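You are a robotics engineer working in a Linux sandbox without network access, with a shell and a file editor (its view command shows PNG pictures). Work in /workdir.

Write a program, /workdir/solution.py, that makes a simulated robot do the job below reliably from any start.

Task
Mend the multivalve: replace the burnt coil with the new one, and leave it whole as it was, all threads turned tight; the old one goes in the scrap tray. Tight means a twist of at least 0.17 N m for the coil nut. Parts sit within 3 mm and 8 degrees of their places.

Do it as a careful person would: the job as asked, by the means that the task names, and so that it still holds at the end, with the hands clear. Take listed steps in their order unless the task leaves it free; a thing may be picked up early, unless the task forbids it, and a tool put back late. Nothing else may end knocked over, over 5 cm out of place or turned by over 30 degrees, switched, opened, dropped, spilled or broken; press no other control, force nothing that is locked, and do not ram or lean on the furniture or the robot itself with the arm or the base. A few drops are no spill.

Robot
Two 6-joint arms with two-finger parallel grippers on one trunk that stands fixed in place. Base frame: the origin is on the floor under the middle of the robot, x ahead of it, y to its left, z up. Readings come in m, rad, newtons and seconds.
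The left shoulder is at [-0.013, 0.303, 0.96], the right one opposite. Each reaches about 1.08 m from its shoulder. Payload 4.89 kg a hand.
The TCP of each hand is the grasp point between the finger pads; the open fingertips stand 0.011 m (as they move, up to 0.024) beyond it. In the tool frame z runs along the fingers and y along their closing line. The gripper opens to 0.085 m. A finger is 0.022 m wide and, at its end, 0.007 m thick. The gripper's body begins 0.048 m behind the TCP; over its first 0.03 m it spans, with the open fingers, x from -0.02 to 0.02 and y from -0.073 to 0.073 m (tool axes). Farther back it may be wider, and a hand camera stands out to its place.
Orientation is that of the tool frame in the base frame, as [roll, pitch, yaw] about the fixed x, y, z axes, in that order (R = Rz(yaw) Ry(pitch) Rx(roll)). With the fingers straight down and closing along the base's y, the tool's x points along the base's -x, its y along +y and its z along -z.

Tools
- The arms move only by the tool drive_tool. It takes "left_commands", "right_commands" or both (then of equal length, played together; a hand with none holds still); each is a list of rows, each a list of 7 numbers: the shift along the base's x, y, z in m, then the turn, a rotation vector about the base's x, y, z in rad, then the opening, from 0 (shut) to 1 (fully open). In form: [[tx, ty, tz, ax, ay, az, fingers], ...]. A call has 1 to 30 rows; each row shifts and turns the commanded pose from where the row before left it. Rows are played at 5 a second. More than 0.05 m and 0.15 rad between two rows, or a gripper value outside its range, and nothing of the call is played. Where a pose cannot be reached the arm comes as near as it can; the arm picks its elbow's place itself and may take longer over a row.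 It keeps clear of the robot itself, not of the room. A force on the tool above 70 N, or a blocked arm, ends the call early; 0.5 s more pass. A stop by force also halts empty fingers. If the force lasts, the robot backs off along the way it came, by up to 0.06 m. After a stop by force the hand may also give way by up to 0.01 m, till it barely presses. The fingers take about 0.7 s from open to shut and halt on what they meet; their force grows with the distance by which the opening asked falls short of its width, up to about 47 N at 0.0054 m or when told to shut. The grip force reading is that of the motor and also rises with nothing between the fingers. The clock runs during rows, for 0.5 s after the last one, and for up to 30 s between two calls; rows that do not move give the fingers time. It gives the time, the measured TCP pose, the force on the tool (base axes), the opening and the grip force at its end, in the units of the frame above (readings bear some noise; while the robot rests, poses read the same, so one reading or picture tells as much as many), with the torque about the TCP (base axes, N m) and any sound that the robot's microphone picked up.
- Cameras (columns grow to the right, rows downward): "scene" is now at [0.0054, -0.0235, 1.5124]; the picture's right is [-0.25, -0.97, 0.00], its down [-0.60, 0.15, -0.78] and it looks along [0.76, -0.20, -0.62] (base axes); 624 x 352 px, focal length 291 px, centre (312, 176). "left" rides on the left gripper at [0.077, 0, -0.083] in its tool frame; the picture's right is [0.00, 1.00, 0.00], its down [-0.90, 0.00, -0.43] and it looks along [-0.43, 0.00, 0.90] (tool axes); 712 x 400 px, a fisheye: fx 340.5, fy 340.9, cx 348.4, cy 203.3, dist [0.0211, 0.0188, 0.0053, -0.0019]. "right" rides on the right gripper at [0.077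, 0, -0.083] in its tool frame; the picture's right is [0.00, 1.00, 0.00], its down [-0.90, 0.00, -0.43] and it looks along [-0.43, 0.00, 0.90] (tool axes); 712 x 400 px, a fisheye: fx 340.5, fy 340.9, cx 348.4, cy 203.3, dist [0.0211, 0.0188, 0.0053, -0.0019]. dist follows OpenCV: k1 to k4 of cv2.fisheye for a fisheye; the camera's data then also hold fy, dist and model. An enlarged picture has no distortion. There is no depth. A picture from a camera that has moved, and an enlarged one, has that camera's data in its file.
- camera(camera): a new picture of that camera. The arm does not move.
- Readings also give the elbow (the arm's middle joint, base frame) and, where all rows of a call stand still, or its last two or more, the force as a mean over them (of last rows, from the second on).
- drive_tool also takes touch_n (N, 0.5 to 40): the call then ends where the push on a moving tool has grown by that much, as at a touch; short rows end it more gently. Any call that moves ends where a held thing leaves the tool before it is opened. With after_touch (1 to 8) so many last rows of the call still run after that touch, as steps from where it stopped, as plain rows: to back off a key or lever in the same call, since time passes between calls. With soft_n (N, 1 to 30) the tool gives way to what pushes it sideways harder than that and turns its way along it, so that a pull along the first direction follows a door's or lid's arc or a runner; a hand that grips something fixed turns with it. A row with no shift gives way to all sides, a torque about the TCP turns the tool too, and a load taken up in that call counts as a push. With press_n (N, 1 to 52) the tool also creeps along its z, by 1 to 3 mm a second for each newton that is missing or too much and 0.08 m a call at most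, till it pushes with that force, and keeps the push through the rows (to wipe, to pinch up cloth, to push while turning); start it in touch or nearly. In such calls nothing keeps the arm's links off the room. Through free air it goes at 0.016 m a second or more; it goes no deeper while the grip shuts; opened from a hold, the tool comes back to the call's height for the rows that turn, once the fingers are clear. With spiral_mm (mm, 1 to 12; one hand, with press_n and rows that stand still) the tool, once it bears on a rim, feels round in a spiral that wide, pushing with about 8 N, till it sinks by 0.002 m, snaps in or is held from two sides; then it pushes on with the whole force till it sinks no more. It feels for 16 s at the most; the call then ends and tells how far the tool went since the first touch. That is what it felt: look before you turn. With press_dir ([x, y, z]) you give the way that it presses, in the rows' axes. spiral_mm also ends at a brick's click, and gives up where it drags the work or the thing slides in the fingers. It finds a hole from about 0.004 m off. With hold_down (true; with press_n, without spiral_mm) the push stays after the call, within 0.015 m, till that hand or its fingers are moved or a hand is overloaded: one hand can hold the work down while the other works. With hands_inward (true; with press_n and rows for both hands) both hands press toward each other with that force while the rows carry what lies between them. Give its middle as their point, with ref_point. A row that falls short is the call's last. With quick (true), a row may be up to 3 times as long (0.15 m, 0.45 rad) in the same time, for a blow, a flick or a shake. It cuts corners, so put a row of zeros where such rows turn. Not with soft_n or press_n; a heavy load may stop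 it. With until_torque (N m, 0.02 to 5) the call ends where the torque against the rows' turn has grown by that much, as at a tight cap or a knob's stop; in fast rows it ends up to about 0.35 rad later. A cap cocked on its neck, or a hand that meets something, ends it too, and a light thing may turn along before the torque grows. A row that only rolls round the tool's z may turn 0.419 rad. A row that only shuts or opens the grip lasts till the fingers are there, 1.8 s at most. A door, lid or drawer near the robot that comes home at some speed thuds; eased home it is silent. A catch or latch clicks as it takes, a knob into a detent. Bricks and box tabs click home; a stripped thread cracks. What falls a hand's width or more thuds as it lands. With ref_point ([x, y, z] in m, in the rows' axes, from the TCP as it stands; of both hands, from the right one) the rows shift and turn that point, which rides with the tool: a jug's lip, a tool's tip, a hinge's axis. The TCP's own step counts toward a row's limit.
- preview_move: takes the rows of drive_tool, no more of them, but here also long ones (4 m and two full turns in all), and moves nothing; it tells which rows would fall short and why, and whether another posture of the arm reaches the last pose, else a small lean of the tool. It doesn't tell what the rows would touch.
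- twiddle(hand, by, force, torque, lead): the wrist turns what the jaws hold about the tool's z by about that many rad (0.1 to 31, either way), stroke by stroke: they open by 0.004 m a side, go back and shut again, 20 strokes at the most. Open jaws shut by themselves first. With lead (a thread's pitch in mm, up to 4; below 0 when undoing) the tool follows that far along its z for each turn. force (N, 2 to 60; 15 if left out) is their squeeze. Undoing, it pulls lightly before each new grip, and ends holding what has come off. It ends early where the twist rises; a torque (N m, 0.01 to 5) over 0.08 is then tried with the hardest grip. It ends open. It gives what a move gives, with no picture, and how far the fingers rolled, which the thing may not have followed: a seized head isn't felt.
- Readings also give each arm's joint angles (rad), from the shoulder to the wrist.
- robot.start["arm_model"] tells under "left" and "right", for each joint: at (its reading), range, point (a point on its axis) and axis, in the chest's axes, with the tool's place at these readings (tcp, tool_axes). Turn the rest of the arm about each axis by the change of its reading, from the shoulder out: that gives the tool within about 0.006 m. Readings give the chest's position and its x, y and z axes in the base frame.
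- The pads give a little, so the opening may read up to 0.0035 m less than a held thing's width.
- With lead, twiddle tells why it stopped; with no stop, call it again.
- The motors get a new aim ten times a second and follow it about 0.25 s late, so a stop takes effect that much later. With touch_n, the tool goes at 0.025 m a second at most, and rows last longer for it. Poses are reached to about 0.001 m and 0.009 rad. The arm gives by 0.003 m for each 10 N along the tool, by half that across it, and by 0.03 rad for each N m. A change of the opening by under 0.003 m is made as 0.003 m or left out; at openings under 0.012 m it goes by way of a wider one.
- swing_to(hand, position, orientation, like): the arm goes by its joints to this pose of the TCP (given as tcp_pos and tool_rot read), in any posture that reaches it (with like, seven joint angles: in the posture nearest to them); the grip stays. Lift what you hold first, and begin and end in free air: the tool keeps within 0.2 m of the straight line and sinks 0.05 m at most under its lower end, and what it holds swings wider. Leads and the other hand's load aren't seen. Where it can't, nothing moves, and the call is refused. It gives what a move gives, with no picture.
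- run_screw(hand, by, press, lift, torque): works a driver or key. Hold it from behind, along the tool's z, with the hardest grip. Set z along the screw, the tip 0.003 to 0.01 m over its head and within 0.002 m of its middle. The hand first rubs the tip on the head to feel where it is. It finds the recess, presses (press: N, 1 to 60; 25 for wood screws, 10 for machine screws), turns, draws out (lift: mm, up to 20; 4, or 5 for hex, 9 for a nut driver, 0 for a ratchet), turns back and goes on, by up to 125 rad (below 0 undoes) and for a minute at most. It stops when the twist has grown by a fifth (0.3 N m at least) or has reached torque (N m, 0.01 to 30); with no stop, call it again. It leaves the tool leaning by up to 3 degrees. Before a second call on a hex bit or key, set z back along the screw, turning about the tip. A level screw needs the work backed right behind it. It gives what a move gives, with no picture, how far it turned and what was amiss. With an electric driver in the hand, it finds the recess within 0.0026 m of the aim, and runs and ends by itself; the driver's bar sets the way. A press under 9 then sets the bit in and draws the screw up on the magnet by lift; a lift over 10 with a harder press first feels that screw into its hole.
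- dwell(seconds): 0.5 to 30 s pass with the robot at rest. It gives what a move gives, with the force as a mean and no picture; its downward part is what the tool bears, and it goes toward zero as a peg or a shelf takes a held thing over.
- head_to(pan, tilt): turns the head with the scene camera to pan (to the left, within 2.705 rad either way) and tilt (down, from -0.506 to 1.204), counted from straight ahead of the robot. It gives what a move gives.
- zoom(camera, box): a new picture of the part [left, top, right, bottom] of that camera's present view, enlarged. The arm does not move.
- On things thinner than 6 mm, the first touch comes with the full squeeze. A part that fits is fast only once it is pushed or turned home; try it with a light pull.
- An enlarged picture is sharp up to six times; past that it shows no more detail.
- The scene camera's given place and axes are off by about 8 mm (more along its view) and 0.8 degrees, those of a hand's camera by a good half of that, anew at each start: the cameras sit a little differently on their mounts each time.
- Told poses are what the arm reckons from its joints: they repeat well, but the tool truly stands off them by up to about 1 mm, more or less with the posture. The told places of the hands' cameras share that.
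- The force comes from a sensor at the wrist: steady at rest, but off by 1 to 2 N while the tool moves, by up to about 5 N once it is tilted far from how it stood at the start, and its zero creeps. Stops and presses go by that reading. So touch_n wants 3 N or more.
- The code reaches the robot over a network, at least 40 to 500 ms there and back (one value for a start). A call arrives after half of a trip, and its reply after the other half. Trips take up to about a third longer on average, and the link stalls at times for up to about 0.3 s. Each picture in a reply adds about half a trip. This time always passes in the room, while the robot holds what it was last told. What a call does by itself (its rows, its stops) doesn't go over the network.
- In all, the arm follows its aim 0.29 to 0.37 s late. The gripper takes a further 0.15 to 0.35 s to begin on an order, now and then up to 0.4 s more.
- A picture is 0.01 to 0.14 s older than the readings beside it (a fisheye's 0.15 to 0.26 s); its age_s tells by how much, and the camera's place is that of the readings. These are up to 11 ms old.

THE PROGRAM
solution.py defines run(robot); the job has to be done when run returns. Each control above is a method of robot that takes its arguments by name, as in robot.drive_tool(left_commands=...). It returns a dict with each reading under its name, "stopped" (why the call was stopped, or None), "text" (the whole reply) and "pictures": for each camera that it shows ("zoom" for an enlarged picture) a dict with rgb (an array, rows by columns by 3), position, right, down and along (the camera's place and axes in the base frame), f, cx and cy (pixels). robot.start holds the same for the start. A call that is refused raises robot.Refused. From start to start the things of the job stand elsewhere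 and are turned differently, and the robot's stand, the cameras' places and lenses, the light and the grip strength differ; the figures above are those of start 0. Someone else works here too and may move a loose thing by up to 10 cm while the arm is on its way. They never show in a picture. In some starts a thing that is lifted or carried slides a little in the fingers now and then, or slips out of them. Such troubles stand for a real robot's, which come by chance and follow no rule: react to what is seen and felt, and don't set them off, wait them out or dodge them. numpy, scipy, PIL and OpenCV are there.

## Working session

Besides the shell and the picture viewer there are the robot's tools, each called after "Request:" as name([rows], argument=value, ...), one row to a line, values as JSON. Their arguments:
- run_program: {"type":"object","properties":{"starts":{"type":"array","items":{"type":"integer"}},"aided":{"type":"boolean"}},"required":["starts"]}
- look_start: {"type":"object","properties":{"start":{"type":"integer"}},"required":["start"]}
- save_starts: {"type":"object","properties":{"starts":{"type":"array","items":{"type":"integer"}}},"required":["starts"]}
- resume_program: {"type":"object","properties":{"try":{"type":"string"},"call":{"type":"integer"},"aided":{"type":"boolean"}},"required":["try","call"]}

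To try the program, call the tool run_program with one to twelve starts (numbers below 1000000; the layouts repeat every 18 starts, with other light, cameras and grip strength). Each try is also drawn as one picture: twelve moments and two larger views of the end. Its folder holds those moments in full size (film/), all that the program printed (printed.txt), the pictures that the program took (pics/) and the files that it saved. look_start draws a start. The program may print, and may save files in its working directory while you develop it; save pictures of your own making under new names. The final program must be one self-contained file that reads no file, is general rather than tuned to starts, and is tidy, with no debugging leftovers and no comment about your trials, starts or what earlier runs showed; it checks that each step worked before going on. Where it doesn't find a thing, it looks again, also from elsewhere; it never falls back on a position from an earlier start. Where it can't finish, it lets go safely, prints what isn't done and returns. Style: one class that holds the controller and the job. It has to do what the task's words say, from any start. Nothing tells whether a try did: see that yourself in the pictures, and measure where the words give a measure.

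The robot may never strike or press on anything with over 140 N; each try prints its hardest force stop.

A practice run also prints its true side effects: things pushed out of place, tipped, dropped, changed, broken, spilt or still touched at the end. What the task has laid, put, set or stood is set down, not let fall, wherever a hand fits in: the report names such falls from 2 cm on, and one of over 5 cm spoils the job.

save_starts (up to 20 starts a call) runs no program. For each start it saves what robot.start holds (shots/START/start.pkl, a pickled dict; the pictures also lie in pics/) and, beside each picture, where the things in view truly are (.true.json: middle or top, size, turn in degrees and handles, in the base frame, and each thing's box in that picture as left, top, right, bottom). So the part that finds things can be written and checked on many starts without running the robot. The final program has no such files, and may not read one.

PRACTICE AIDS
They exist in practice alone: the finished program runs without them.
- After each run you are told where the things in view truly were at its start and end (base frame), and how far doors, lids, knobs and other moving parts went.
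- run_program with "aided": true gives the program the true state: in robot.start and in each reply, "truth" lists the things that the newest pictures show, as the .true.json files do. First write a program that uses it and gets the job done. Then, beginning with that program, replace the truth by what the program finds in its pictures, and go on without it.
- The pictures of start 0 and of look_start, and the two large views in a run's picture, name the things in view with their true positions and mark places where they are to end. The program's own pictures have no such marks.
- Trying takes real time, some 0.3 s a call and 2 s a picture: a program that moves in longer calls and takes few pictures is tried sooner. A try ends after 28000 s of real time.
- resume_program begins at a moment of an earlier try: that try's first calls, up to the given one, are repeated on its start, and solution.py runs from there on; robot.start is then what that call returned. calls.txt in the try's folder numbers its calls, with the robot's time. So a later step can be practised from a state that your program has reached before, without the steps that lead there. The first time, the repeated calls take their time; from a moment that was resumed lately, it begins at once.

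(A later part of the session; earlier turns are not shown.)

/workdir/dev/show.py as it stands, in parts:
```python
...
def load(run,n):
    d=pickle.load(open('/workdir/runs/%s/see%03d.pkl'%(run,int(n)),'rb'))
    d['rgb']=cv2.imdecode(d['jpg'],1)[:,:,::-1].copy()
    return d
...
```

```bash
cd /workdir && cat src/c_debug.py; cat dev/show.py; cat dev/ev.sh; sed -n 170,232p runs/021_start0/log.txt | cut -c1-260
```

```text
# ======== development logging ========
import pickle, time as _time
_NAMES = {'lid': 'housing lid', 'nut': 'coil nut', 'collar': 'sealing collar', 'new coil': 'coil', 'burnt coil': 'burnt coil'}
_LOG = open('log.txt', 'w')
_S = {'n': 0, 'truth': {}, 'cam': None}
def _log(*a):
    print(*a, file=_LOG, flush=True)
def _f(v, k=1000, n=1):
    return '[' + ' '.join(('%.' + str(n) + 'f') % (x * k) for x in np.ravel(v)) + ']'
class _Spy:
    def __init__(s, r): s._r = r
    def __getattr__(s, name):
        a = getattr(s._r, name)
        if name not in ('zoom', 'camera'): return a
        def call(**k):
            r = a(**k)
            _S['truth'] = {t['name']: t for t in r.get('truth') or []}
            m = _S.get('m')
            for n, t in _S['truth'].items():
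                if 'centre' not in t: continue
                old = _S.setdefault('all', {}).get(n)
                if old and np.linalg.norm(np.subtract(old['centre'], t['centre'])) > .004 and n not in _S.get('touched', ()):
                    _log('  MOVED', n, old['centre'], '->', t['centre'], 'tilt', t.get('tilt'))
                _S['all'][n] = t
            _S['touched'] = {_NAMES[m.held.name]} if m and m.held else set()
            return r
        return call
_fit_part = fit_part
def fit_part(cam, part, guess, span, depth, axes, tilt):
    t0 = _time.process_time()
    p = _fit_part(cam, part, guess, span, depth, axes, tilt)
    _S['n'] += 1
    t = _S['truth'].get(_NAMES.get(part.name)); err = ''
    if t:
        c = np.array(t['centre']) + (.032 * UP if part == LID else 0)
        err = 'ERR ' + _f(p.middle - c) + ' tilt %s yaw %s' % (t['tilt'], t['yaw'])
    _log('    see#%d %s %.2f' % (_S['n'], part.name, p.score), _f(p.middle), 'd', _f(p.middle - guess), 'ax', _f(p.axis, 1, 3), err, '%.1fs' % (_time.process_time() - t0))
    d = {k: v for k, v in cam.items() if k != 'rgb'}
    d.update(jpg=cv2.imencode('.jpg', cam['rgb'][:, :, ::-1], [1, 96])[1], part=part.name, guess=guess, span=span, depth=depth, axes=axes, tilt=tilt, fit=tuple(p), truth=_S['truth'])
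    pickle.dump(d, open('see%03d.pkl' % _S['n'], 'wb'))
    return p
_fit_tray = fit_tray
def fit_tray(cam, centre, reach):
    p = _fit_tray(cam, centre, reach); t = _S['truth'].get('scrap')
    _log('    tray %.2f' % p.score, _f(p.middle), 'ERR ' + _f((p.middle - t['top'])[:2]) if t else '')
    return p
_picture = Mender.picture
def _picture2(self):
    cam = _picture(self)
    _S['n'] += 1
    d = {k: v for k, v in cam.items() if k not in ('rgb', 'clear')}
    d.update(jpg=cv2.imencode('.png', cam['rgb'][:, :, ::-1])[1], part='wide', truth=_S['truth'], tcp=self.tcp, width=self.reading('grip_width'))
    pickle.dump(d, open('see%03d.pkl' % _S['n'], 'wb'))
    _log('    wide#%d' % _S['n'])
    return cam
Mender.picture = _picture2
def _wrap(name):
    f = getattr(Mender, name)
    def g(self, *a, **k):
        _log('%s %s t=%.0f' % (name.upper(), ' '.join(x.name for x in a if isinstance(x, Part)), self.readings['time']))
        try:
            r = f(self, *a, **k)
        except Exception as e:
            _log('  !!', name, repr(e)); raise
        if name == 'calibrate': _log('  mount', _f(self.mount), 'knob', _f(r))
        if name == 'plan_grasp': _log('  yaw-heading %.2f lean %.2f' % (r[0] - self.heading(self.places[a[0]].middle), r[1]))
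        if name == 'lower': _log('  short %.1f' % (r * 1e3))
        if name == 'survey': pickle.dump({k: (v if k not in ('places', 'tray') else (tuple(v) if k == 'tray' else {p.name: tuple(q) for p, q in v.items()})) for k, v in vars(self).items() if k in ('valve', 'post', 'grid', 'heights', 'hand', 'mount', 'places', 'tray')}, open('map.pkl', 'wb'))
        return r
    setattr(Mender, name, g)
for _n in ('survey', 'calibrate', 'find_post', 'park', 'scrap', 'fit', 'unscrew', 'tighten', 'torque_up', 'plan_grasp', 'grasp', 'lower', 'release', 'search', 'withdraw', 'press_home'):
    _wrap(_n)
_drive = Mender.drive
def _drive2(self, rows, **o):
    _S['m'] = self
    if self.held: _S.setdefault('touched', set()).add(_NAMES[self.held.name])
    try:
        return _drive(self, rows, **o)
    finally:
        heard = [l for l in self.readings['text'].split('\n') if l.startswith('heard')]
        _log('      %.1f n%d' % (self.readings['time'], len(rows)), _f(np.sum(rows, 0)[:3]), 'at', _f(self.tcp), _f(self.attitude, 1, 3), 'F', _f(self.reading('contact_force'), 1), 'Mz %.2f' % self.reading('moment')[2], 'w %.1f g %.0f' % (self.reading('grip_width') * 1e3, self.reading('grasp_force')), {k: v for k, v in o.items() if k != 'ref_point'} or '', *heard)
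Mender.drive = _drive2
class _Spy2(_Spy):
    def drive_tool(s, **k):
        r = s._r.drive_tool(**k)
        if r['stopped']: _log('      STOP', r['stopped'][:50 if 'asked' in r['stopped'] else 400], [l for l in r['text'].split('\n') if l.startswith('heard')] or '')
        return r
def run(robot):
    Mender(_Spy2(robot)).run()
"""python3 dev/show.py out.png cols size run:n run:n ...  (draws fit in green, truth in red)"""
import sys, pickle, cv2, numpy as np
exec(open('/workdir/src/a_vision.py').read())
PARTS={p.name:p for p in (LID,NUT,COLLAR,COIL,BURNT)}
NAMES={'lid': 'housing lid', 'nut': 'coil nut', 'collar': 'sealing collar', 'new coil': 'coil', 'burnt coil': 'burnt coil'}
def load(run,n):
    d=pickle.load(open('/workdir/runs/%s/see%03d.pkl'%(run,int(n)),'rb'))
    d['rgb']=cv2.imdecode(d['jpg'],1)[:,:,::-1].copy()
    return d
def ring(im,cam,mid,axis,part,col):
    a=unit(np.cross(axis,[.3,.9,.1])); b=np.cross(axis,a); t=np.arange(40)*np.pi/20
    for s in (1,-1):
        p=project(cam,mid+s*axis*part.height/2+part.radius*(np.cos(t)[:,None]*a+np.sin(t)[:,None]*b))
        for q in p: cv2.circle(im,(int(np.clip(q[0],-9999,9999)),int(np.clip(q[1],-9999,9999))),1,col,-1)
if __name__=='__main__':
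    out,cols,size=sys.argv[1],int(sys.argv[2]),int(sys.argv[3]); tiles=[]
    for a in sys.argv[4:]:
        run,ns=a.split(':')
        for n in ns.split(','):
            d=load(run,n); im=d['rgb'][:,:,::-1].copy()
            if d['part'] in PARTS and d.get('fit'): ring(im,d,d['fit'][1],d['fit'][2],PARTS[d['part']],(0,255,0))
            im=cv2.resize(im,(size,size*im.shape[0]//im.shape[1]),interpolation=cv2.INTER_AREA)
            cv2.putText(im,'%s#%s %s %.2f'%(run,n,d['part'],d['fit'][0] if d.get('fit') else 0),(3,14),0,.45,(0,255,255),1); tiles.append(im)
    h=max(t.shape[0] for t in tiles); tiles=[np.pad(t,((0,h-t.shape[0]),(0,0),(0,0))) for t in tiles]
    while len(tiles)%cols: tiles.append(tiles[0]*0)
    cv2.imwrite(out,np.vstack([np.hstack(tiles[i:i+cols]) for i in range(0,len(tiles),cols)]))
for r in /workdir/runs/$1_start*; do echo "== $(basename $r)"; grep -n 'MOVED\|SEARCH\|!!\|left the tool\|DROP\|thud' $r/log.txt | cut -c1-${2:-150}; done
      260.3 n2 [-0.3 -0.5 0.4] at [809.7 -305.4 886.0] [-0.025 0.002] F [0.0 -0.4 0.2] Mz -0.01 w 41.3 g 0 
      261.4 n2 [0.2 0.5 0.5] at [810.1 -304.4 887.2] [-0.025 0.002] F [0.5 -0.3 -0.2] Mz 0.01 w 41.3 g 0 
      262.9 n2 [0.0 0.0 0.0] at [810.1 -304.4 887.3] [-0.025 0.002] F [0.5 -0.3 0.1] Mz 0.00 w 28.8 g 47 
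      266.1 n12 [0.0 0.0 25.0] at [809.8 -304.4 912.2] [-0.025 0.002] F [0.4 0.2 0.4] Mz -0.01 w 28.8 g 47 
      267.2 n2 [0.0 0.0 6.8] at [809.5 -304.3 918.7] [-0.025 0.000] F [0.2 -0.5 -0.3] Mz -0.03 w 28.8 g 47 
  DROP collar at [135.4 -45.3 155.7] ['heard: thud']
      275.1 n2 [0.0 0.0 0.0] at [946.2 -367.1 918.6] [-0.091 -0.005] F [-0.2 0.1 -0.2] Mz -0.01 w 40.4 g 0 
SEARCH collar t=275
      276.5 n3 [-10.0 -0.6 44.3] at [936.1 -368.1 963.3] [-0.091 -0.005] F [0.0 0.2 0.3] Mz -0.01 w 40.4 g 0 
      277.7 n2 [1.8 -1.0 -0.4] at [938.2 -368.4 962.7] [-0.091 0.003] F [0.6 0.2 0.3] Mz -0.01 w 40.4 g 0 
      278.8 n2 [-0.3 -0.7 0.2] at [937.5 -369.7 962.5] [-0.091 0.003] F [0.0 0.4 0.2] Mz -0.01 w 40.4 g 0 
      280.0 n2 [0.4 0.6 0.4] at [938.0 -368.3 963.5] [-0.100 -0.005] F [0.1 -0.3 0.1] Mz 0.00 w 40.4 g 0 
    wide#29
    see#30 collar 0.57 [906.1 -331.3 767.5] d [0.2 -0.2 0.1] ax [0.004 0.004 -1.000] ERR [1.1 -0.3 0.5] tilt 180 yaw 152.0 0.8s
      302.1 n20 [-1.5 10.4 0.0] at [936.7 -358.1 963.0] [1.512 0.001] F [-0.1 -0.5 -0.4] Mz -0.02 w 40.4 g 0 
    wide#31
    see#32 collar 0.61 [906.3 -331.0 767.5] d [0.2 0.3 -0.0] ax [0.002 0.001 -1.000] ERR [1.3 -0.0 0.5] tilt 180 yaw 152.0 0.6s
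      302.1 n8 [136.5 -62.5 0.0] at [936.7 -358.1 963.0] [1.512 0.001] F [-0.1 -0.5 -0.4] Mz -0.02 w 40.4 g 0 
  !! park Retry('the collar slipped out of the fingers')
PARK collar t=302
PLAN_GRASP collar t=302
  yaw-heading 2.75 lean -0.29
      307.0 n17 [-29.2 26.5 0.0] at [908.1 -332.2 963.2] [2.692 -0.293] F [0.1 -0.5 -0.1] Mz 0.00 w 40.4 g 0 
      313.2 n27 [-0.6 0.6 -132.5] at [908.1 -332.0 831.0] [2.692 -0.293] F [0.8 -0.6 -0.3] Mz 0.01 w 40.4 g 0 {'touch_n': 8}
      314.3 n2 [-0.6 0.4 -0.3] at [907.4 -331.9 831.2] [2.701 -0.295] F [0.5 -0.5 -0.3] Mz -0.01 w 40.4 g 0 
      315.5 n2 [0.1 0.3 -0.5] at [907.4 -331.9 829.7] [2.693 -0.293] F [0.7 -0.7 -0.1] Mz 0.00 w 40.4 g 0 
      316.8 n2 [0.0 0.0 0.0] at [907.6 -331.4 829.9] [2.693 -0.293] F [0.9 -0.9 0.0] Mz 0.02 w 45.6 g 0 
    see#33 collar 0.62 [906.1 -331.2 767.6] d [-0.2 -0.2 0.1] ax [0.008 0.007 -1.000] ERR [1.1 -0.2 0.6] tilt 180 yaw 152.0 0.7s
GRASP collar t=317
      319.0 n2 [0.0 0.0 0.0] at [907.6 -331.4 829.9] [2.693 -0.293] F [0.7 -1.0 -0.1] Mz 0.02 w 41.5 g 0 
      321.7 n10 [-0.3 -0.4 -39.1] at [907.3 -331.3 790.6] [2.693 -0.293] F [0.6 -0.3 -0.1] Mz 0.01 w 41.5 g 0 {'touch_n': 5}
      323.4 n2 [0.0 0.0 0.0] at [907.3 -331.3 790.6] [2.693 -0.292] F [0.6 -0.2 0.3] Mz 0.00 w 27.6 g 46 
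      325.6 n7 [0.0 0.0 25.0] at [907.3 -331.3 816.3] [2.693 -0.293] F [0.3 -0.4 -0.9] Mz -0.01 w 27.6 g 46 
      327.3 n4 [0.0 0.0 62.0] at [907.3 -331.2 878.1] [2.693 -0.293] F [0.7 -0.6 -1.0] Mz 0.01 w 27.6 g 47 
      338.2 n47 [32.2 -19.8 0.2] at [939.2 -351.7 878.4] [-1.274 -0.288] F [0.0 1.6 0.0] Mz 0.03 w 27.6 g 47 
      340.9 n10 [6.3 1.1 -45.1] at [945.4 -350.3 833.5] [-1.273 -0.288] F [-0.3 0.7 0.3] Mz 0.01 w 27.6 g 46 {'touch_n': 8}
    see#34 collar 0.45 [946.0 -352.0 810.3] d [0.2 -0.5 -0.2] ax [0.002 0.002 -1.000] ERR [1.0 0.0 0.3] tilt 180 yaw -74.0 0.6s
      342.8 n2 [-0.1 0.2 -7.9] at [945.5 -350.5 825.2] [-1.273 -0.288] F [-0.5 0.9 0.7] Mz 0.03 w 27.6 g 47 
      343.9 n2 [-0.2 0.4 0.4] at [945.5 -350.5 825.3] [-1.273 -0.288] F [-0.4 0.9 0.7] Mz 0.03 w 27.6 g 47 
LOWER  t=344
      345.9 n6 [0.0 0.0 -29.0] at [945.1 -350.5 796.8] [-1.273 -0.288] F [-0.4 1.2 0.6] Mz 0.01 w 27.6 g 47 {'touch_n': 5}
      STOP stopped in row 8 (right hand): the force on the to 
      349.2 n10 [0.4 0.0 -13.5] at [945.1 -350.3 790.5] [-1.273 -0.288] F [-0.2 0.9 0.9] Mz 0.02 w 27.6 g 47 {'touch_n': 4}
  short 0.2
RELEASE  t=349
      350.7 n2 [0.0 0.0 0.0] at [945.0 -350.3 790.5] [-1.277 -0.288] F [-0.1 1.1 0.7] Mz 0.04 w 39.6 g 0 
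      352.9 n7 [0.0 0.0 40.0] at [945.2 -350.2 830.2] [-1.277 -0.288] F [-0.4 1.2 0.2] Mz 0.00 w 39.6 g 0 
    see#35 collar 0.60 [945.5 -351.8 767.8] d [-0.2 0.2 0.5] ax [-0.001 0.008 -1.000] ERR [0.5 0.2 0.8] tilt 180 yaw -75.0 0.6s
PLAN_GRASP collar t=353
  yaw-heading 1.18 lean 0.59
      354.9 n2 [0.0 0.0 15.6] at [944.8 -350.2 845.6] [-1.277 -0.288] F [0.0 1.5 0.4] Mz 0.03 w 39.6 g 0 
      361.6 n30 [-1.9 -6.7 0.2] at [943.4 -356.5 846.4] [1.106 0.591] F [0.3 1.9 1.4] Mz -0.02 w 39.6 g 0 
      363.2 n4 [-0.5 -0.4 -15.6] at [943.1 -355.7 840.5] [1.107 0.594] F [-0.1 1.7 1.3] Mz -0.03 w 39.6 g 0 {'touch_n': 8}
      STOP stopped in row 2 (right hand): the arm was blocked (forearm on something outside); the commanded pose is now the measured one 
      364.1 n2 [-0.2 -1.2 -9.7] at [943.1 -356.0 834.9] [1.105 0.591] F [0.1 2.4 1.6] Mz -0.04 w 39.6 g 0 
  !! park Retry('stopped in row 2 (right hand): the arm was blocked (forearm on something outside); the commanded pose is now the measured one')
PARK collar t=364
PLAN_GRASP collar t=364
  yaw-heading 1.18 lean 0.59
      365.4 n2 [-0.2 -0.9 0.0] at [943.4 -356.8 835.8] [1.105 0.590] F [-0.1 2.1 1.9] Mz -0.04 w 39.6 g 0 
      366.5 n2 [-0.5 -0.1 -5.0] at [943.5 -357.1 835.0] [1.105 0.590] F [-0.2 2.2 1.6] Mz -0.06 w 39.6 g 0 {'touch_n': 8}
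      367.7 n2 [-0.6 0.2 -4.2] at [943.1 -357.1 831.5] [1.105 0.590] F [-0.1 1.7 1.5] Mz -0.04 w 39.6 g 0 
      368.8 n2 [-0.2 0.2 -0.7] at [943.2 -357.0 830.8] [1.097 0.590] F [-0.3 2.2 2.2] Mz -0.06 w 39.6 g 0 
```

```bash
cd /workdir && sed -n 232,300p runs/021_start0/log.txt | cut -c1-200; ls runs/021_start0 runs/021_start0/film; python3 - <<'E'
import pickle,numpy as np
d=pickle.load(open('/workdir/runs/021_start0/see029.pkl','rb'))
for k,t in d['truth'].items(): print(k,{a:b for a,b in t.items() if a not in('name','box')})
import json
for t in json.load(open('/workdir/shots/0/pics/000_scene.true.json')) if __import__('os').path.exists('/workdir/shots/0/pics/000_scene.true.json') else []: print(t)
E
ls shots/0 shots/0/pics
```

```text
      368.8 n2 [-0.2 0.2 -0.7] at [943.2 -357.0 830.8] [1.097 0.590] F [-0.3 2.2 2.2] Mz -0.06 w 39.6 g 0 
      370.4 n2 [0.0 0.0 0.0] at [942.7 -356.8 830.0] [1.096 0.590] F [0.0 1.9 2.1] Mz -0.02 w 45.6 g 0 
  MOVED delivery note [1.135, -0.659, 0.995] -> [1.14, -0.662, 0.995] tilt None
    see#36 collar 0.57 [945.5 -351.5 768.0] d [0.0 0.3 0.2] ax [0.003 -0.003 -1.000] ERR [0.5 0.5 1.0] tilt 180 yaw -75.0 0.8s
GRASP collar t=370
      372.8 n2 [0.0 0.0 0.0] at [942.4 -356.5 827.8] [1.098 0.590] F [0.0 2.1 1.5] Mz -0.06 w 41.5 g 0 
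      375.6 n10 [0.6 -0.2 -36.9] at [943.1 -357.6 789.4] [1.096 0.590] F [0.4 1.9 1.1] Mz -0.03 w 41.5 g 0 {'touch_n': 5}
      376.7 n2 [-0.1 0.9 1.5] at [942.7 -356.5 789.4] [1.106 0.590] F [0.5 2.1 1.4] Mz -0.03 w 41.5 g 0 
      377.8 n2 [0.3 -0.2 1.5] at [944.0 -356.8 792.4] [1.107 0.592] F [0.1 1.9 1.4] Mz -0.03 w 41.5 g 0 
      379.4 n2 [0.0 0.0 0.0] at [944.0 -356.7 792.7] [1.106 0.585] F [0.2 1.6 1.9] Mz -0.01 w 28.1 g 46 
      381.5 n7 [0.0 0.0 25.0] at [943.5 -356.7 817.1] [1.106 0.585] F [0.2 1.9 0.9] Mz -0.04 w 28.1 g 47 
      383.7 n6 [0.0 0.0 113.6] at [943.7 -357.1 930.6] [1.106 0.585] F [0.2 1.1 1.0] Mz -0.02 w 28.1 g 47 
      394.2 n45 [-263.2 -64.0 0.1] at [681.5 -420.8 930.6] [-1.377 -0.983] F [-1.2 2.8 2.3] Mz -0.01 w 28.1 g 47 
      399.1 n21 [-1.0 -0.3 -104.9] at [681.4 -420.8 826.0] [-1.377 -0.983] F [-1.8 2.7 3.0] Mz -0.08 w 28.1 g 47 {'touch_n': 8}
      400.2 n2 [-0.9 -0.3 -0.3] at [680.0 -421.3 826.1] [-1.386 -0.982] F [-1.7 2.7 2.6] Mz -0.08 w 28.1 g 47 
      401.4 n2 [0.5 0.2 -0.4] at [680.1 -420.6 825.2] [-1.386 -0.982] F [-1.6 2.7 2.9] Mz -0.07 w 28.1 g 46 
  MOVED quotation sheet [0.916, -0.738, 0.995] -> [0.92, -0.74, 0.995] tilt None
    see#37 collar 0.41 [675.6 -396.5 819.4] d [0.0 -0.2 -0.4] ax [-0.181 0.983 -0.002] ERR [0.6 0.5 0.4] tilt 90 yaw -170.0 0.6s
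      403.2 n2 [0.4 -0.3 -7.0] at [680.9 -421.7 818.2] [-1.377 -0.983] F [-1.8 2.4 2.9] Mz -0.09 w 28.1 g 47 
      404.4 n2 [-0.4 0.8 -0.0] at [680.7 -420.6 818.3] [-1.378 -0.991] F [-1.7 2.1 2.8] Mz -0.07 w 28.1 g 47 
LOWER  t=404
      406.3 n6 [0.0 0.0 -29.0] at [680.7 -421.1 789.0] [-1.378 -0.991] F [-1.8 3.1 3.2] Mz -0.06 w 28.1 g 47 {'touch_n': 5}
      STOP stopped in row 6 (right hand): the force on the to 
      409.1 n9 [0.0 0.5 -12.7] at [681.1 -420.2 785.6] [-1.378 -0.991] F [-2.0 2.3 3.1] Mz -0.10 w 28.1 g 47 {'touch_n': 4}
  short 2.3
RELEASE  t=409
      410.7 n2 [0.0 0.0 0.0] at [681.1 -420.2 785.6] [-1.378 -0.991] F [-1.9 2.3 3.1] Mz -0.09 w 39.6 g 0 
      412.8 n7 [0.0 0.0 40.0] at [680.5 -420.0 825.8] [-1.378 -0.990] F [-1.6 2.6 2.1] Mz -0.06 w 40.0 g 0 
    see#38 collar 0.42 [680.6 -396.1 776.9] d [4.2 -0.1 -3.1] ax [-0.181 0.983 -0.001] ERR [0.6 -0.1 0.9] tilt 90 yaw -170.0 0.5s
PLAN_GRASP collar t=413
  yaw-heading -1.21 lean 0.59
      418.4 n21 [-2.8 39.6 4.3] at [677.7 -380.6 829.6] [-1.386 0.590] F [-0.3 -3.0 -0.9] Mz 0.03 w 40.0 g 0 
      420.0 n2 [0.0 0.0 0.0] at [677.7 -380.6 829.5] [-1.386 0.590] F [-0.2 -3.1 -1.1] Mz 0.03 w 44.9 g 0 
    see#39 collar 0.50 [680.2 -396.7 776.9] d [-0.4 -0.6 -0.1] ax [-0.182 0.983 -0.008] ERR [0.2 -0.7 0.9] tilt 90 yaw -170.0 0.7s
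GRASP collar t=420
      421.9 n2 [0.0 0.0 0.0] at [677.7 -380.6 829.5] [-1.386 0.590] F [-0.1 -3.1 -1.0] Mz 0.02 w 40.8 g 0 
      424.6 n10 [-0.4 -0.4 -39.5] at [678.0 -380.6 789.9] [-1.386 0.590] F [-0.3 -3.3 -0.8] Mz 0.07 w 40.8 g 0 {'touch_n': 5}
      425.8 n2 [-0.7 -0.4 0.1] at [677.2 -380.3 789.8] [-1.393 0.590] F [0.2 -2.8 -1.1] Mz 0.02 w 40.8 g 0 
      426.9 n2 [0.1 -0.7 0.2] at [676.6 -381.7 789.9] [-1.386 0.587] F [0.0 -2.8 -0.7] Mz 0.03 w 40.8 g 0 
      428.6 n2 [0.0 0.0 0.0] at [676.6 -381.7 789.9] [-1.386 0.587] F [0.0 -2.8 -0.9] Mz 0.04 w 28.8 g 47 
      430.8 n7 [0.0 0.0 25.0] at [677.4 -381.7 815.2] [-1.386 0.587] F [0.3 -2.8 -1.4] Mz -0.01 w 28.8 g 46 
      432.1 n2 [0.0 0.0 10.5] at [677.3 -381.6 825.2] [-1.386 0.585] F [0.3 -3.1 -1.5] Mz 0.00 w 28.8 g 47 
      437.0 n21 [15.8 -43.1 0.5] at [693.1 -424.6 825.2] [-1.404 -0.991] F [-1.7 2.6 2.3] Mz -0.07 w 28.8 g 47 
    see#40 collar 0.56 [691.0 -411.7 809.4] d [0.1 -0.0 -0.5] ax [0.012 -0.010 1.000] ERR [0.0 0.3 0.4] tilt 1 yaw -99.0 0.5s
      438.7 n2 [-0.2 0.1 -6.9] at [692.0 -424.7 818.5] [-1.394 -0.977] F [-1.2 2.3 3.2] Mz -0.03 w 28.8 g 47 
      439.9 n2 [0.9 0.2 -0.2] at [693.2 -425.0 818.5] [-1.405 -0.978] F [-1.5 2.6 2.5] Mz -0.05 w 28.8 g 47 
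LOWER  t=440
      441.8 n6 [0.0 0.0 -29.0] at [693.3 -424.4 789.5] [-1.403 -0.978] F [-1.6 2.7 3.1] Mz -0.04 w 28.8 g 47 {'touch_n': 5}
      STOP stopped in row 6 (right hand): the force on the to 
      444.6 n9 [-0.1 -0.6 -13.0] at [693.3 -424.4 785.9] [-1.405 -0.978] F [-1.5 2.4 3.3] Mz -0.06 w 28.8 g 46 {'touch_n': 4}
  short 2.4
RELEASE  t=445
      446.2 n2 [0.0 0.0 0.0] at [693.4 -424.5 786.0] [-1.405 -0.978] F [-1.5 2.2 3.3] Mz -0.07 w 40.8 g 0 
      448.3 n7 [0.0 0.0 40.0] at [693.3 -424.7 825.5] [-1.405 -0.978] F [-1.3 2.9 2.2] Mz -0.01 w 40.8 g 0 
    see#41 collar 0.66 [691.4 -411.7 767.1] d [0.1 -0.0 -2.8] ax [-0.005 -0.001 1.000] ERR [0.4 0.3 0.1] tilt 0 yaw -99.0 0.5s
SCRAP  t=448
PLAN_GRASP burnt coil t=448
  yaw-heading 0.00 lean 0.00
      450.9 n6 [0.0 0.0 110.2] at [693.7 -424.7 936.0] [-1.403 -0.978] F [-1.7 2.6 2.2] Mz -0.09 w 40.8 g 0 
      457.0 n27 [116.4 120.0 -0.3] at [809.7 -304.6 935.9] [-0.030 -0.000] F [0.6 0.3 -0.2] Mz 0.00 w 40.8 g 0 
      459.2 n7 [0.4 -0.1 -30.2] at [810.1 -304.6 905.5] [-0.030 0.000] F [-0.1 0.0 0.5] Mz 0.02 w 40.8 g 0 {'touch_n': 8}
      460.7 n2 [0.0 0.0 0.0] at [810.0 -304.4 905.5] [-0.030 0.002] F [-0.1 0.5 0.0] Mz 0.00 w 47.5 g 0 
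    see#42 burnt coil 0.45 [809.9 -304.7 846.2] d [-0.2 0.0 0.3] ax [-0.003 0.001 1.000] ERR [0.9 0.3 1.2] tilt 0 yaw -87.0 0.7s
GRASP burnt coil t=461
      462.6 n2 [0.0 0.0 0.0] at [810.0 -304.5 905.5] [-0.030 0.002] F [-0.4 0.5 0.1] Mz 0.00 w 43.7 g 0 
      465.4 n10 [-0.1 -0.2 -39.5] at [810.5 -304.2 866.8] [-0.030 0.002] F [0.0 0.3 0.4] Mz 0.01 w 43.7 g 0 {'touch_n': 5}
      466.5 n2 [-0.6 -0.5 -0.8] at [809.7 -305.0 865.9] [-0.030 0.002] F [-0.4 0.6 0.3] Mz 0.00 w 43.7 g 0 
      468.2 n2 [0.0 0.0 0.0] at [809.7 -305.0 865.9] [-0.027 0.001] F [-0.3 0.2 0.6] Mz 0.01 w 31.6 g 46 
      471.4 n12 [0.0 0.0 25.0] at [809.7 -305.0 890.5] [-0.027 0.001] F [0.3 0.2 -1.2] Mz -0.02 w 31.6 g 47 
runs/021_start0:
calls.txt
film
film.png
log.txt
map.pkl
pics
printed.txt
see001.pkl
see002.pkl
see003.pkl
see004.pkl
see005.pkl
see006.pkl
see007.pkl
see008.pkl
see009.pkl
see010.pkl
see011.pkl
see012.pkl
see013.pkl
see014.pkl
see015.pkl
see016.pkl
see017.pkl
see018.pkl
see019.pkl
see020.pkl
see021.pkl
see022.pkl
see023.pkl
see024.pkl
see025.pkl
see026.pkl
see027.pkl
see028.pkl
see029.pkl
see030.pkl
see031.pkl
see032.pkl
see033.pkl
see034.pkl
see035.pkl
see036.pkl
see037.pkl
see038.pkl
see039.pkl
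see040.pkl
see041.pkl
see042.pkl
see043.pkl
see044.pkl
see045.pkl
see046.pkl
see047.pkl
see048.pkl
see049.pkl
see050.pkl
see051.pkl
see052.pkl
see053.pkl
see054.pkl
see055.pkl
see056.pkl
see057.pkl
see058.pkl
see059.pkl
see060.pkl
see061.pkl
see062.pkl
see063.pkl
see064.pkl
see065.pkl
see066.pkl
see067.pkl
see068.pkl
see069.pkl
see070.pkl
see071.pkl
see072.pkl
see073.pkl
see074.pkl
see075.pkl
see076.pkl
see077.pkl
see078.pkl
see079.pkl
see080.pkl
see081.pkl
see082.pkl
see083.pkl
see084.pkl
see085.pkl
see086.pkl
see087.pkl
see088.pkl
see089.pkl
see090.pkl
see091.pkl
see092.pkl
see093.pkl
see094.pkl
see095.pkl
see096.pkl
see097.pkl
see098.pkl
see099.pkl
see100.pkl
see101.pkl
see102.pkl
see103.pkl
see104.pkl
see105.pkl
see106.pkl
see107.pkl
see108.pkl
see109.pkl
see110.pkl
see111.pkl
see112.pkl
see113.pkl
see114.pkl
see115.pkl
see116.pkl
see117.pkl
see118.pkl
see119.pkl
see120.pkl
see121.pkl
see122.pkl
see123.pkl
see124.pkl
see125.pkl
see126.pkl
see127.pkl
see128.pkl
see129.pkl
see130.pkl
see131.pkl
see132.pkl
see133.pkl
see134.pkl
see135.pkl
see136.pkl
see137.pkl
see138.pkl
see139.pkl
see140.pkl
see141.pkl
see142.pkl
see143.pkl
see144.pkl
see145.pkl
see146.pkl
see147.pkl
see148.pkl
see149.pkl
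see150.pkl
solution.py

runs/021_start0/film:
00_0s.png
01_47s.png
02_100s.png
03_149s.png
04_237s.png
05_353s.png
06_545s.png
07_754s.png
08_931s.png
09_1095s.png
10_1361s.png
11_1535s.png
coil {'centre': [0.827, -0.485, 0.777], 'size': [0.032, 0.03, 0.03], 'yaw': -51.0, 'tilt': 0, 'foot_top_z': [0.762, 0.792]}
sealing collar {'centre': [0.905, -0.331, 0.767], 'size': [0.029, 0.028, 0.009], 'yaw': 152.0, 'tilt': 180, 'foot_top_z': [0.762, 0.771]}
coil nut {'centre': [0.945, -0.277, 0.768], 'size': [0.025, 0.025, 0.012], 'yaw': -22.0, 'tilt': 0, 'foot_top_z': [0.762, 0.774]}
housing lid {'centre': [0.825, -0.007, 0.802], 'size': [0.116, 0.116, 0.08], 'yaw': -65.0, 'tilt': 0, 'foot_top_z': [0.762, 0.842]}
burnt coil {'centre': [0.809, -0.305, 0.845], 'size': [0.032, 0.03, 0.03], 'yaw': -87.0, 'tilt': 0, 'foot_top_z': [0.83, 0.86]}
scrap {'top': [0.89, -0.127, 0.766], 'size': [0.104, 0.084], 'yaw': -84.0}
multivalve {'centre': [0.81, -0.322, 0.819], 'size': [0.17, 0.14, 0.114], 'yaw': -87.0, 'tilt': 0, 'foot_top_z': [0.762, 0.876]}
leaflet {'centre': [1.172, -0.306, 0.895], 'size': [0.42, 0.193, 0.265], 'yaw': -88.0, 'tilt': 0, 'foot_top_z': [0.762, 1.028]}
scrap tray {'centre': [0.89, -0.127, 0.775], 'size': [0.11, 0.09, 0.025], 'yaw': -84.0, 'tilt': 0, 'foot_top_z': [0.762, 0.787]}
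delivery note {'centre': [1.135, -0.659, 0.995], 'corners': [[1.069, -0.741, 0.995], [1.217, -0.725, 0.995], [1.2, -0.577, 0.995], [1.053, -0.593, 0.995]], 'top_z': 0.996, 'own_corners': [[1.2, -0.577, 0.995], [1.053, -0.593, 0.995], [1.069, -0.741, 0.995], [1.217, -0.725, 0.995]], 'lies_open': 1.0}
duster {'centre': [0.721, -0.152, 0.774], 'corners': [[0.687, -0.209, 0.766], [0.784, -0.189, 0.774], [0.737, -0.082, 0.772], [0.66, -0.119, 0.786]], 'top_z': 0.795, 'own_corners': [[0.76, -0.098, 0.765], [0.75, -0.095, 0.771], [0.737, -0.082, 0.772], [0.758, -0.096, 0.783]], 'lies_open': 0.29}
quotation sheet {'centre': [0.914, -0.737, 0.995], 'corners': [[0.834, -0.9, 0.995], [1.042, -0.866, 0.995], [0.994, -0.573, 0.994], [0.786, -0.607, 0.995]], 'top_z': 0.995, 'own_corners': [[0.994, -0.573, 0.994], [0.786, -0.607, 0.995], [0.834, -0.9, 0.995], [1.042, -0.866, 0.995]], 'lies_open': 1.0}
pen {'centre': [0.907, -0.815, 0.999], 'size': [0.142, 0.012, 0.01], 'yaw': -142.0, 'tilt': 21, 'foot_top_z': [0.992, 1.006]}
desk printer {'centre': [1.023, -0.801, 0.878], 'size': [0.42, 0.4, 0.232], 'yaw': -87.0, 'tilt': 0, 'foot_top_z': [0.762, 0.994]}
time_s
things
shots/0:
pics
start.pkl

shots/0/pics:
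000_left.json
000_left.png
000_left.true.json
000_right.json
000_right.png
000_right.true.json
000_scene.json
000_scene.png
000_scene.true.json
```

```bash
cd /workdir && sed -n 115,200p runs/021_start13/log.txt | grep -v '^      [0-9]' | cut -c1-200
```

```text
    see#23 nut 0.59 [799.4 -299.4 869.6] d [-0.1 -0.7 -0.2] ax [0.004 -0.001 1.000] ERR [-0.6 -0.4 -1.4] tilt 0 yaw 119.0 0.5s
GRASP nut t=178
  DROP nut at [30.2 -86.0 169.5] ['heard: thud, thud']
SEARCH nut t=201
    wide#24
    see#25 nut 0.14 [928.4 -360.4 735.7] d [7.7 11.9 -21.2] ax [-0.809 -0.011 -0.588] ERR [101.4 141.6 -28.3] tilt 90 yaw 128.0 0.8s
    see#26 nut 0.40 [760.1 -212.3 785.6] d [-1.1 -4.1 4.5] ax [-0.174 0.786 0.594] ERR [-66.9 289.7 21.6] tilt 90 yaw 128.0 0.6s
    see#27 nut 0.22 [851.9 -280.3 792.0] d [5.5 -9.2 9.2] ax [0.751 0.500 0.431] ERR [24.9 221.7 28.0] tilt 90 yaw 128.0 0.7s
    see#28 nut 0.16 [794.8 -475.5 805.0] d [1.1 -2.9 -8.1] ax [-0.961 -0.277 0.005] ERR [-32.2 26.5 41.0] tilt 90 yaw 128.0 0.7s
    see#29 nut 0.36 [741.9 -209.4 775.3] d [-6.7 -17.0 18.4] ax [-0.240 0.779 0.580] ERR [-85.1 292.6 11.3] tilt 90 yaw 128.0 0.7s
    see#30 nut 0.25 [762.0 -155.2 732.5] d [1.3 19.2 -24.4] ax [-0.166 0.771 0.614] ERR [-65.0 346.8 -31.5] tilt 90 yaw 128.0 0.7s
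    wide#31
    see#32 nut 0.23 [1215.4 -410.3 763.9] d [13.2 1.6 -9.9] ax [-0.795 -0.068 0.603] ERR [388.4 91.7 -0.1] tilt 90 yaw 128.0 0.7s
    see#33 nut 0.19 [930.7 -362.9 728.6] d [12.1 5.5 -28.3] ax [0.644 0.551 0.530] ERR [103.7 139.1 -35.4] tilt 90 yaw 128.0 0.7s
    see#34 nut 0.15 [810.6 -366.0 816.9] d [0.4 -9.2 6.3] ax [-0.236 0.859 0.455] ERR [-16.4 136.0 52.9] tilt 90 yaw 128.0 0.7s
    see#35 nut 0.22 [825.6 -245.5 782.7] d [-11.9 10.0 2.7] ax [-0.401 -0.729 -0.555] ERR [-1.4 256.5 18.7] tilt 90 yaw 128.0 0.7s
    see#36 nut 0.22 [1176.3 -397.0 791.3] d [4.1 -0.8 0.4] ax [-0.538 -0.810 0.234] ERR [349.3 105.0 27.3] tilt 90 yaw 128.0 0.7s
    see#37 nut 0.29 [663.2 -450.2 812.0] d [21.0 1.6 30.8] ax [0.811 0.045 -0.584] ERR [-163.8 51.8 48.0] tilt 90 yaw 128.0 0.7s
    wide#38
    see#39 nut 0.19 [1227.3 -442.5 727.9] d [28.7 -10.2 -29.0] ax [-0.720 0.275 0.637] ERR [400.3 59.5 -36.1] tilt 90 yaw 128.0 0.5s
    see#40 nut 0.35 [594.4 -345.8 727.3] d [-18.2 0.6 -29.6] ax [0.856 0.042 -0.516] ERR [-232.6 156.2 -36.7] tilt 90 yaw 128.0 0.7s
    see#41 nut 0.29 [612.5 -440.0 749.6] d [-22.9 -15.9 -32.7] ax [-0.853 -0.054 0.519] ERR [-214.5 62.0 -14.4] tilt 90 yaw 128.0 0.7s
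    see#42 nut 0.27 [630.2 -442.9 775.7] d [-5.1 -3.8 -6.3] ax [0.855 0.052 -0.516] ERR [-196.8 59.1 11.7] tilt 90 yaw 128.0 0.7s
    see#43 nut 0.31 [634.3 -265.5 798.7] d [12.2 -13.1 16.8] ax [0.856 0.045 -0.515] ERR [-192.7 236.5 34.7] tilt 90 yaw 128.0 0.8s
    see#44 nut 0.13 [1183.7 -457.0 729.2] d [27.1 -12.7 -27.7] ax [-0.632 -0.607 -0.481] ERR [356.7 45.0 -34.8] tilt 90 yaw 128.0 0.8s
    wide#45
    see#46 nut 0.29 [760.2 -194.6 823.4] d [-6.0 -8.4 -15.6] ax [0.958 0.254 0.131] ERR [-66.8 307.4 59.4] tilt 90 yaw 128.0 0.9s
    see#47 nut 0.22 [894.1 -108.6 811.9] d [-2.0 -30.6 31.7] ax [-0.872 -0.112 -0.477] ERR [67.1 393.4 47.9] tilt 90 yaw 128.0 0.9s
    see#48 nut 0.34 [805.2 -505.9 760.8] d [3.5 -9.1 -22.4] ax [0.949 0.314 0.017] ERR [-21.8 -3.9 -3.2] tilt 90 yaw 128.0 0.8s
    see#49 nut 0.00 [788.2 -272.0 786.3] d [0.0 0.0 0.0] ax [0.000 0.000 1.000] ERR [-38.8 230.0 22.3] tilt 90 yaw 128.0 0.8s
    see#50 nut 0.00 [879.1 -80.1 780.6] d [0.0 0.0 0.0] ax [0.000 0.000 1.000] ERR [52.1 421.9 16.6] tilt 90 yaw 128.0 0.8s
    see#51 nut 0.30 [793.0 -551.7 808.2] d [-1.1 1.9 3.1] ax [0.743 -0.473 0.473] ERR [-34.0 -49.7 44.2] tilt 90 yaw 128.0 0.8s
    wide#52
    see#53 nut 0.34 [805.1 -516.0 760.3] d [-0.1 -10.1 -0.6] ax [0.992 0.129 0.003] ERR [-21.9 -14.0 -3.7] tilt 90 yaw 128.0 0.5s
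    see#54 nut 0.23 [595.5 -381.4 744.9] d [-3.1 4.9 -12.0] ax [-0.916 -0.051 0.397] ERR [-231.5 120.6 -19.1] tilt 90 yaw 128.0 0.6s
    see#55 nut 0.22 [590.4 -346.0 736.9] d [-20.3 -13.7 -20.0] ax [-0.919 -0.043 0.392] ERR [-236.6 156.0 -27.1] tilt 90 yaw 128.0 0.6s
    see#56 nut 0.23 [851.8 -405.8 755.3] d [-4.8 -13.4 -1.6] ax [0.514 -0.569 0.642] ERR [24.8 96.2 -8.7] tilt 90 yaw 128.0 0.7s
    see#57 nut 0.30 [597.0 -251.4 736.4] d [-9.7 -1.1 -20.5] ax [-0.925 -0.058 0.375] ERR [-230.0 250.6 -27.6] tilt 90 yaw 128.0 0.8s
    see#58 nut 0.38 [826.5 -493.1 772.3] d [-2.2 23.3 15.4] ax [0.804 0.593 -0.033] ERR [-0.5 8.9 8.3] tilt 90 yaw 128.0 0.5s
    see#59 nut 0.22 [803.2 -441.7 731.1] d [10.5 -27.3 -25.8] ax [0.151 0.771 -0.619] ERR [-23.8 60.3 -32.9] tilt 90 yaw 128.0 0.7s
    wide#60
    see#61 nut 0.00 [805.2 -505.9 760.8] d [0.0 0.0 0.0] ax [0.000 0.000 1.000] ERR [-21.8 -3.9 -3.2] tilt 90 yaw 128.0 0.1s
    see#62 nut 0.25 [707.6 -89.1 762.2] d [-3.1 -4.7 5.3] ax [-0.313 0.810 0.495] ERR [-119.4 412.9 -1.8] tilt 90 yaw 128.0 0.6s
    see#63 nut 0.40 [688.2 -211.9 774.9] d [-2.4 -7.6 18.0] ax [-0.140 0.933 0.331] ERR [-138.8 290.1 10.9] tilt 90 yaw 128.0 0.6s
    see#64 nut 0.20 [890.9 -77.4 778.2] d [-5.3 -3.4 0.1] ax [-0.211 0.554 0.805] ERR [63.9 424.6 14.2] tilt 90 yaw 128.0 0.5s
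    see#65 nut 0.16 [747.6 -46.3 804.1] d [-8.7 -18.7 25.1] ax [-0.254 0.784 0.567] ERR [-79.4 455.7 40.1] tilt 90 yaw 128.0 0.6s
    see#66 nut 0.31 [711.9 -49.9 724.8] d [-4.7 10.5 -32.1] ax [-0.318 0.796 0.515] ERR [-115.1 452.1 -39.2] tilt 90 yaw 128.0 0.6s
    see#67 nut 0.23 [671.6 -136.4 839.9] d [-2.0 -5.4 8.8] ax [-0.233 0.769 0.595] ERR [-155.4 365.6 75.9] tilt 90 yaw 128.0 0.6s
    wide#68
    see#69 nut 0.25 [692.1 -219.4 774.4] d [3.9 -7.4 -0.4] ax [0.024 -0.746 -0.666] ERR [-134.9 282.6 10.4] tilt 90 yaw 128.0 0.4s
    see#70 nut 0.17 [797.6 -509.0 780.2] d [-7.6 -3.1 19.4] ax [0.995 0.005 0.101] ERR [-29.4 -7.0 16.2] tilt 90 yaw 128.0 0.4s
    see#71 nut 0.22 [793.7 -207.0 737.8] d [5.1 17.3 -19.1] ax [0.333 -0.787 -0.520] ERR [-33.3 295.0 -26.2] tilt 90 yaw 128.0 0.6s
    see#72 nut 0.00 [765.3 -336.7 807.1] d [0.0 0.0 0.0] ax [0.000 0.000 1.000] ERR [-61.7 165.3 43.1] tilt 90 yaw 128.0 0.6s
    see#73 nut 0.23 [864.9 -244.4 755.2] d [4.2 1.9 -1.7] ax [-0.727 -0.454 -0.515] ERR [37.9 257.6 -8.8] tilt 90 yaw 128.0 0.6s
    see#74 nut 0.41 [763.3 -166.5 729.1] d [0.6 25.8 -27.8] ax [-0.116 0.721 0.683] ERR [-63.7 335.5 -34.9] tilt 90 yaw 128.0 0.6s
    see#75 nut 0.20 [843.0 -338.5 795.2] d [25.8 15.7 -12.1] ax [-0.805 0.571 0.160] ERR [16.0 163.5 31.2] tilt 90 yaw 128.0 0.6s
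    see#76 nut 0.16 [815.7 -42.3 771.9] d [-0.9 -5.7 -2.1] ax [-0.277 -0.262 0.924] ERR [-11.3 459.7 7.9] tilt 90 yaw 128.0 0.4s
  !! search RuntimeError('the nut is nowhere to be seen')
  !! park RuntimeError('the nut is nowhere to be seen')
WITHDRAW  t=439
```

```bash
cd /workdir && python3 dev/show.py /tmp/a.png 3 620 021_start13:24,31,38,45,52,60 && python3 dev/show.py /tmp/b.png 4 400 021_start13:48,53,58,70
```

```text
(no output)
```

View /tmp/a.png

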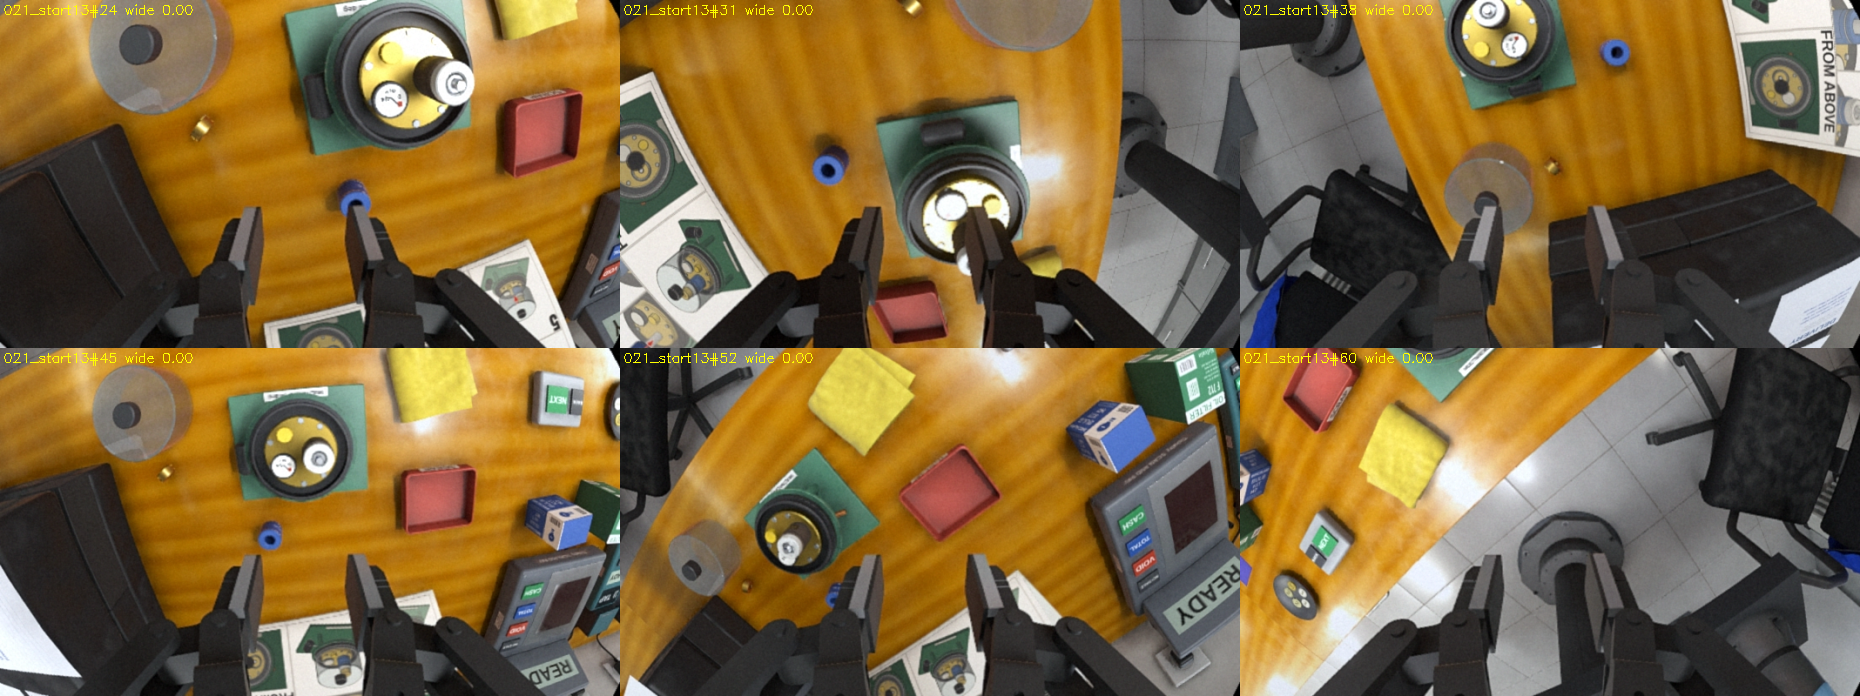

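View /tmp/b.png

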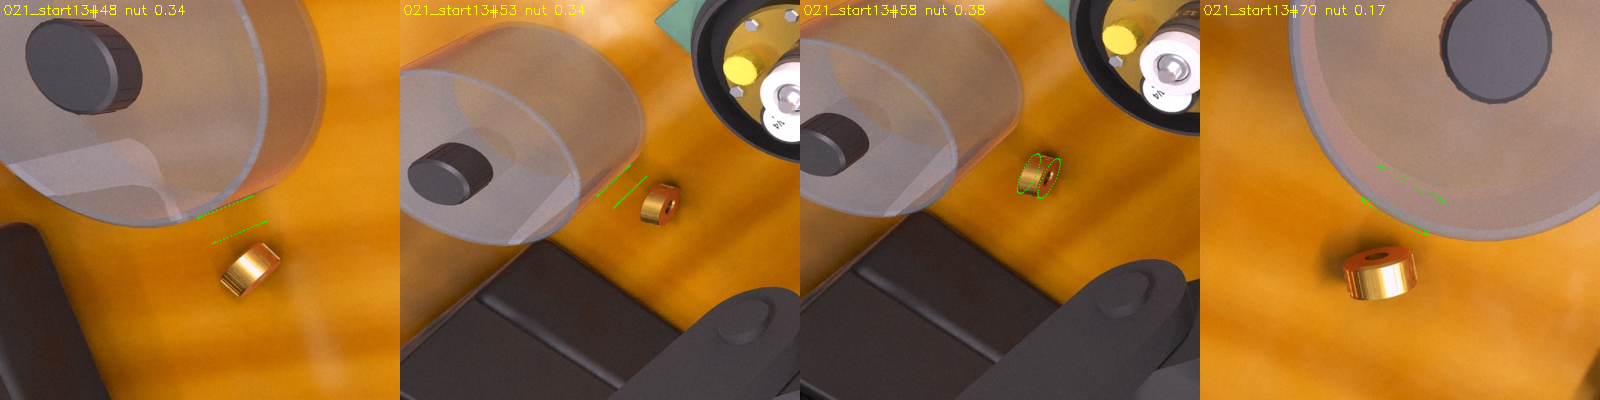

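```bash
cd /workdir && ls dev; cat dev/t13.py; cat dev/t12.py | head -60; ls runs | cut -d_ -f1 | uniq -c
```

```text
a.png
b.png
base.py
build.sh
colstat.py
e1.py
e2.py
e3.py
e4.py
e5.py
e6.py
e7.py
e8.py
e9.py
ev.sh
knobs.pkl
mont.py
rings.py
show.py
t1.py
t10.py
t11.py
t12.py
t13.py
t2.py
t3.py
t4.py
t5.py
t6.py
t7.py
t8.py
t9.py
truth.py
vis.py
x_drop.py
x_flip.py
import sys,glob; sys.path.insert(0,'dev')
from show import *
for run in ('017_start0','016_start7','016_start10'):
    M=pickle.load(open('runs/%s/map.pkl'%run,'rb')); valve=M['valve']
    D=[load(run,f[-7:-4]) for f in sorted(glob.glob('runs/%s/see*.pkl'%run))]
    D=[d for d in D if d['part'] in ('nut','collar','burnt coil') and apart(d['guess'],valve)<.05]
    post=D[1]['fit'][1]*FLAT+valve*UP; X=unit(valve-post); Y=np.cross(UP,X)
    keep=[]
    for d in D:
        if all(np.linalg.norm(d['position']-k['position'])>.02 for k in keep): keep.append(d)
    for d in keep: d['F']=[cv2.GaussianBlur(edge_field(d['rgb']),(0,0),b) for b in (6,3,1.2)]
    t=np.arange(48)*np.pi/24; rng=np.random.default_rng(0)
    for name,x0 in (('gauge',(.016,.019,.08,.0135)),('cap',(.02,-.015,.078,.008))):
      best=[]
      for rep in range(4):
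        mean=np.array(x0); C=np.diag([.002,.002,.004,.001])**2
        for it in range(18):
            P=rng.multivariate_normal(mean,C,400); sc=0
            pts=valve+P[:,:1,None]*X+P[:,1:2,None]*Y+P[:,2:3,None]*UP+P[:,3:,None]*level(t)
            for d in keep:
                p=project(d,pts); T=unit(np.roll(p,-1,1)-np.roll(p,1,1)); s=sample(d['F'][it//6],p)
                sc=sc+(s[...,0]*(T[...,1]**2-T[...,0]**2)-s[...,1]*2*T[...,0]*T[...,1]).mean(1)
            b=P[np.argsort(-sc)[:30]]-mean; mean=mean+b.mean(0); C=.3*C+.7*b.T@b/30
        best.append((round(sc.max()/len(keep),2),*(mean*1e3).round(1)))
      print(run,len(keep),name,[tuple(map(float,b)) for b in sorted(best)[::-1][:2]])
"""top vs underside discrimination on saved zooms"""
import sys,glob; sys.path.insert(0,'dev')
from show import *
from multiprocessing import Pool
def job(f):
    run=f.split('/')[1]; n=f[-7:-4]; d=load(run,n)
    if d['part'] not in PARTS or d['part']=='lid' or not d.get('fit') or d['fit'][0]<.25 or len(d.get('axes',[0]))>1: return
    part=PARTS[d['part']]; t=d['truth'].get(NAMES[d['part']])
    s,m,a=d['fit']; a=a*np.sign(a@(d['position']-m))
    r=[]
    for E in (part.top,part.underside):
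        P=part._replace(top=E,underside=E)
        import show
        show.has_colour=lambda *a:True
        r.append(fit_part(d,P,m,.004,.005,[a],.04).score)
    return run,n,d['part'],t and t['tilt'],r[0],r[1],np.degrees(np.arccos(a@unit(d['position']-m)))
fs=sorted(sum([glob.glob('runs/%s/see*.pkl'%g) for g in sys.argv[1:]],[]))
with Pool(2) as p: R=[r for r in p.map(job,fs) if r]
pickle.dump(R,open('/tmp/t12.pkl','wb'))
for name in PARTS:
    v=[r for r in R if r[2]==name and r[3] is not None and r[3]<10]
    if v: print(name,len(v),'top',np.percentile([r[4] for r in v],[0,5,50,100]).round(2),'margin',np.percentile([r[4]-r[5] for r in v],[0,5,50,100]).round(2))
for r in R:
    if r[3] is None or r[3]>10 or r[4]-r[5]<.03: print(r[:4],np.round(r[4:],2))
      1 002
      1 003
      1 004
      1 005
      1 006
      1 007
      1 008
      1 009
      1 010
     12 011
      1 012
      6 013
     12 014
      2 015
      6 016
      6 017
     12 018
     12 019
      1 020
      8 021
```

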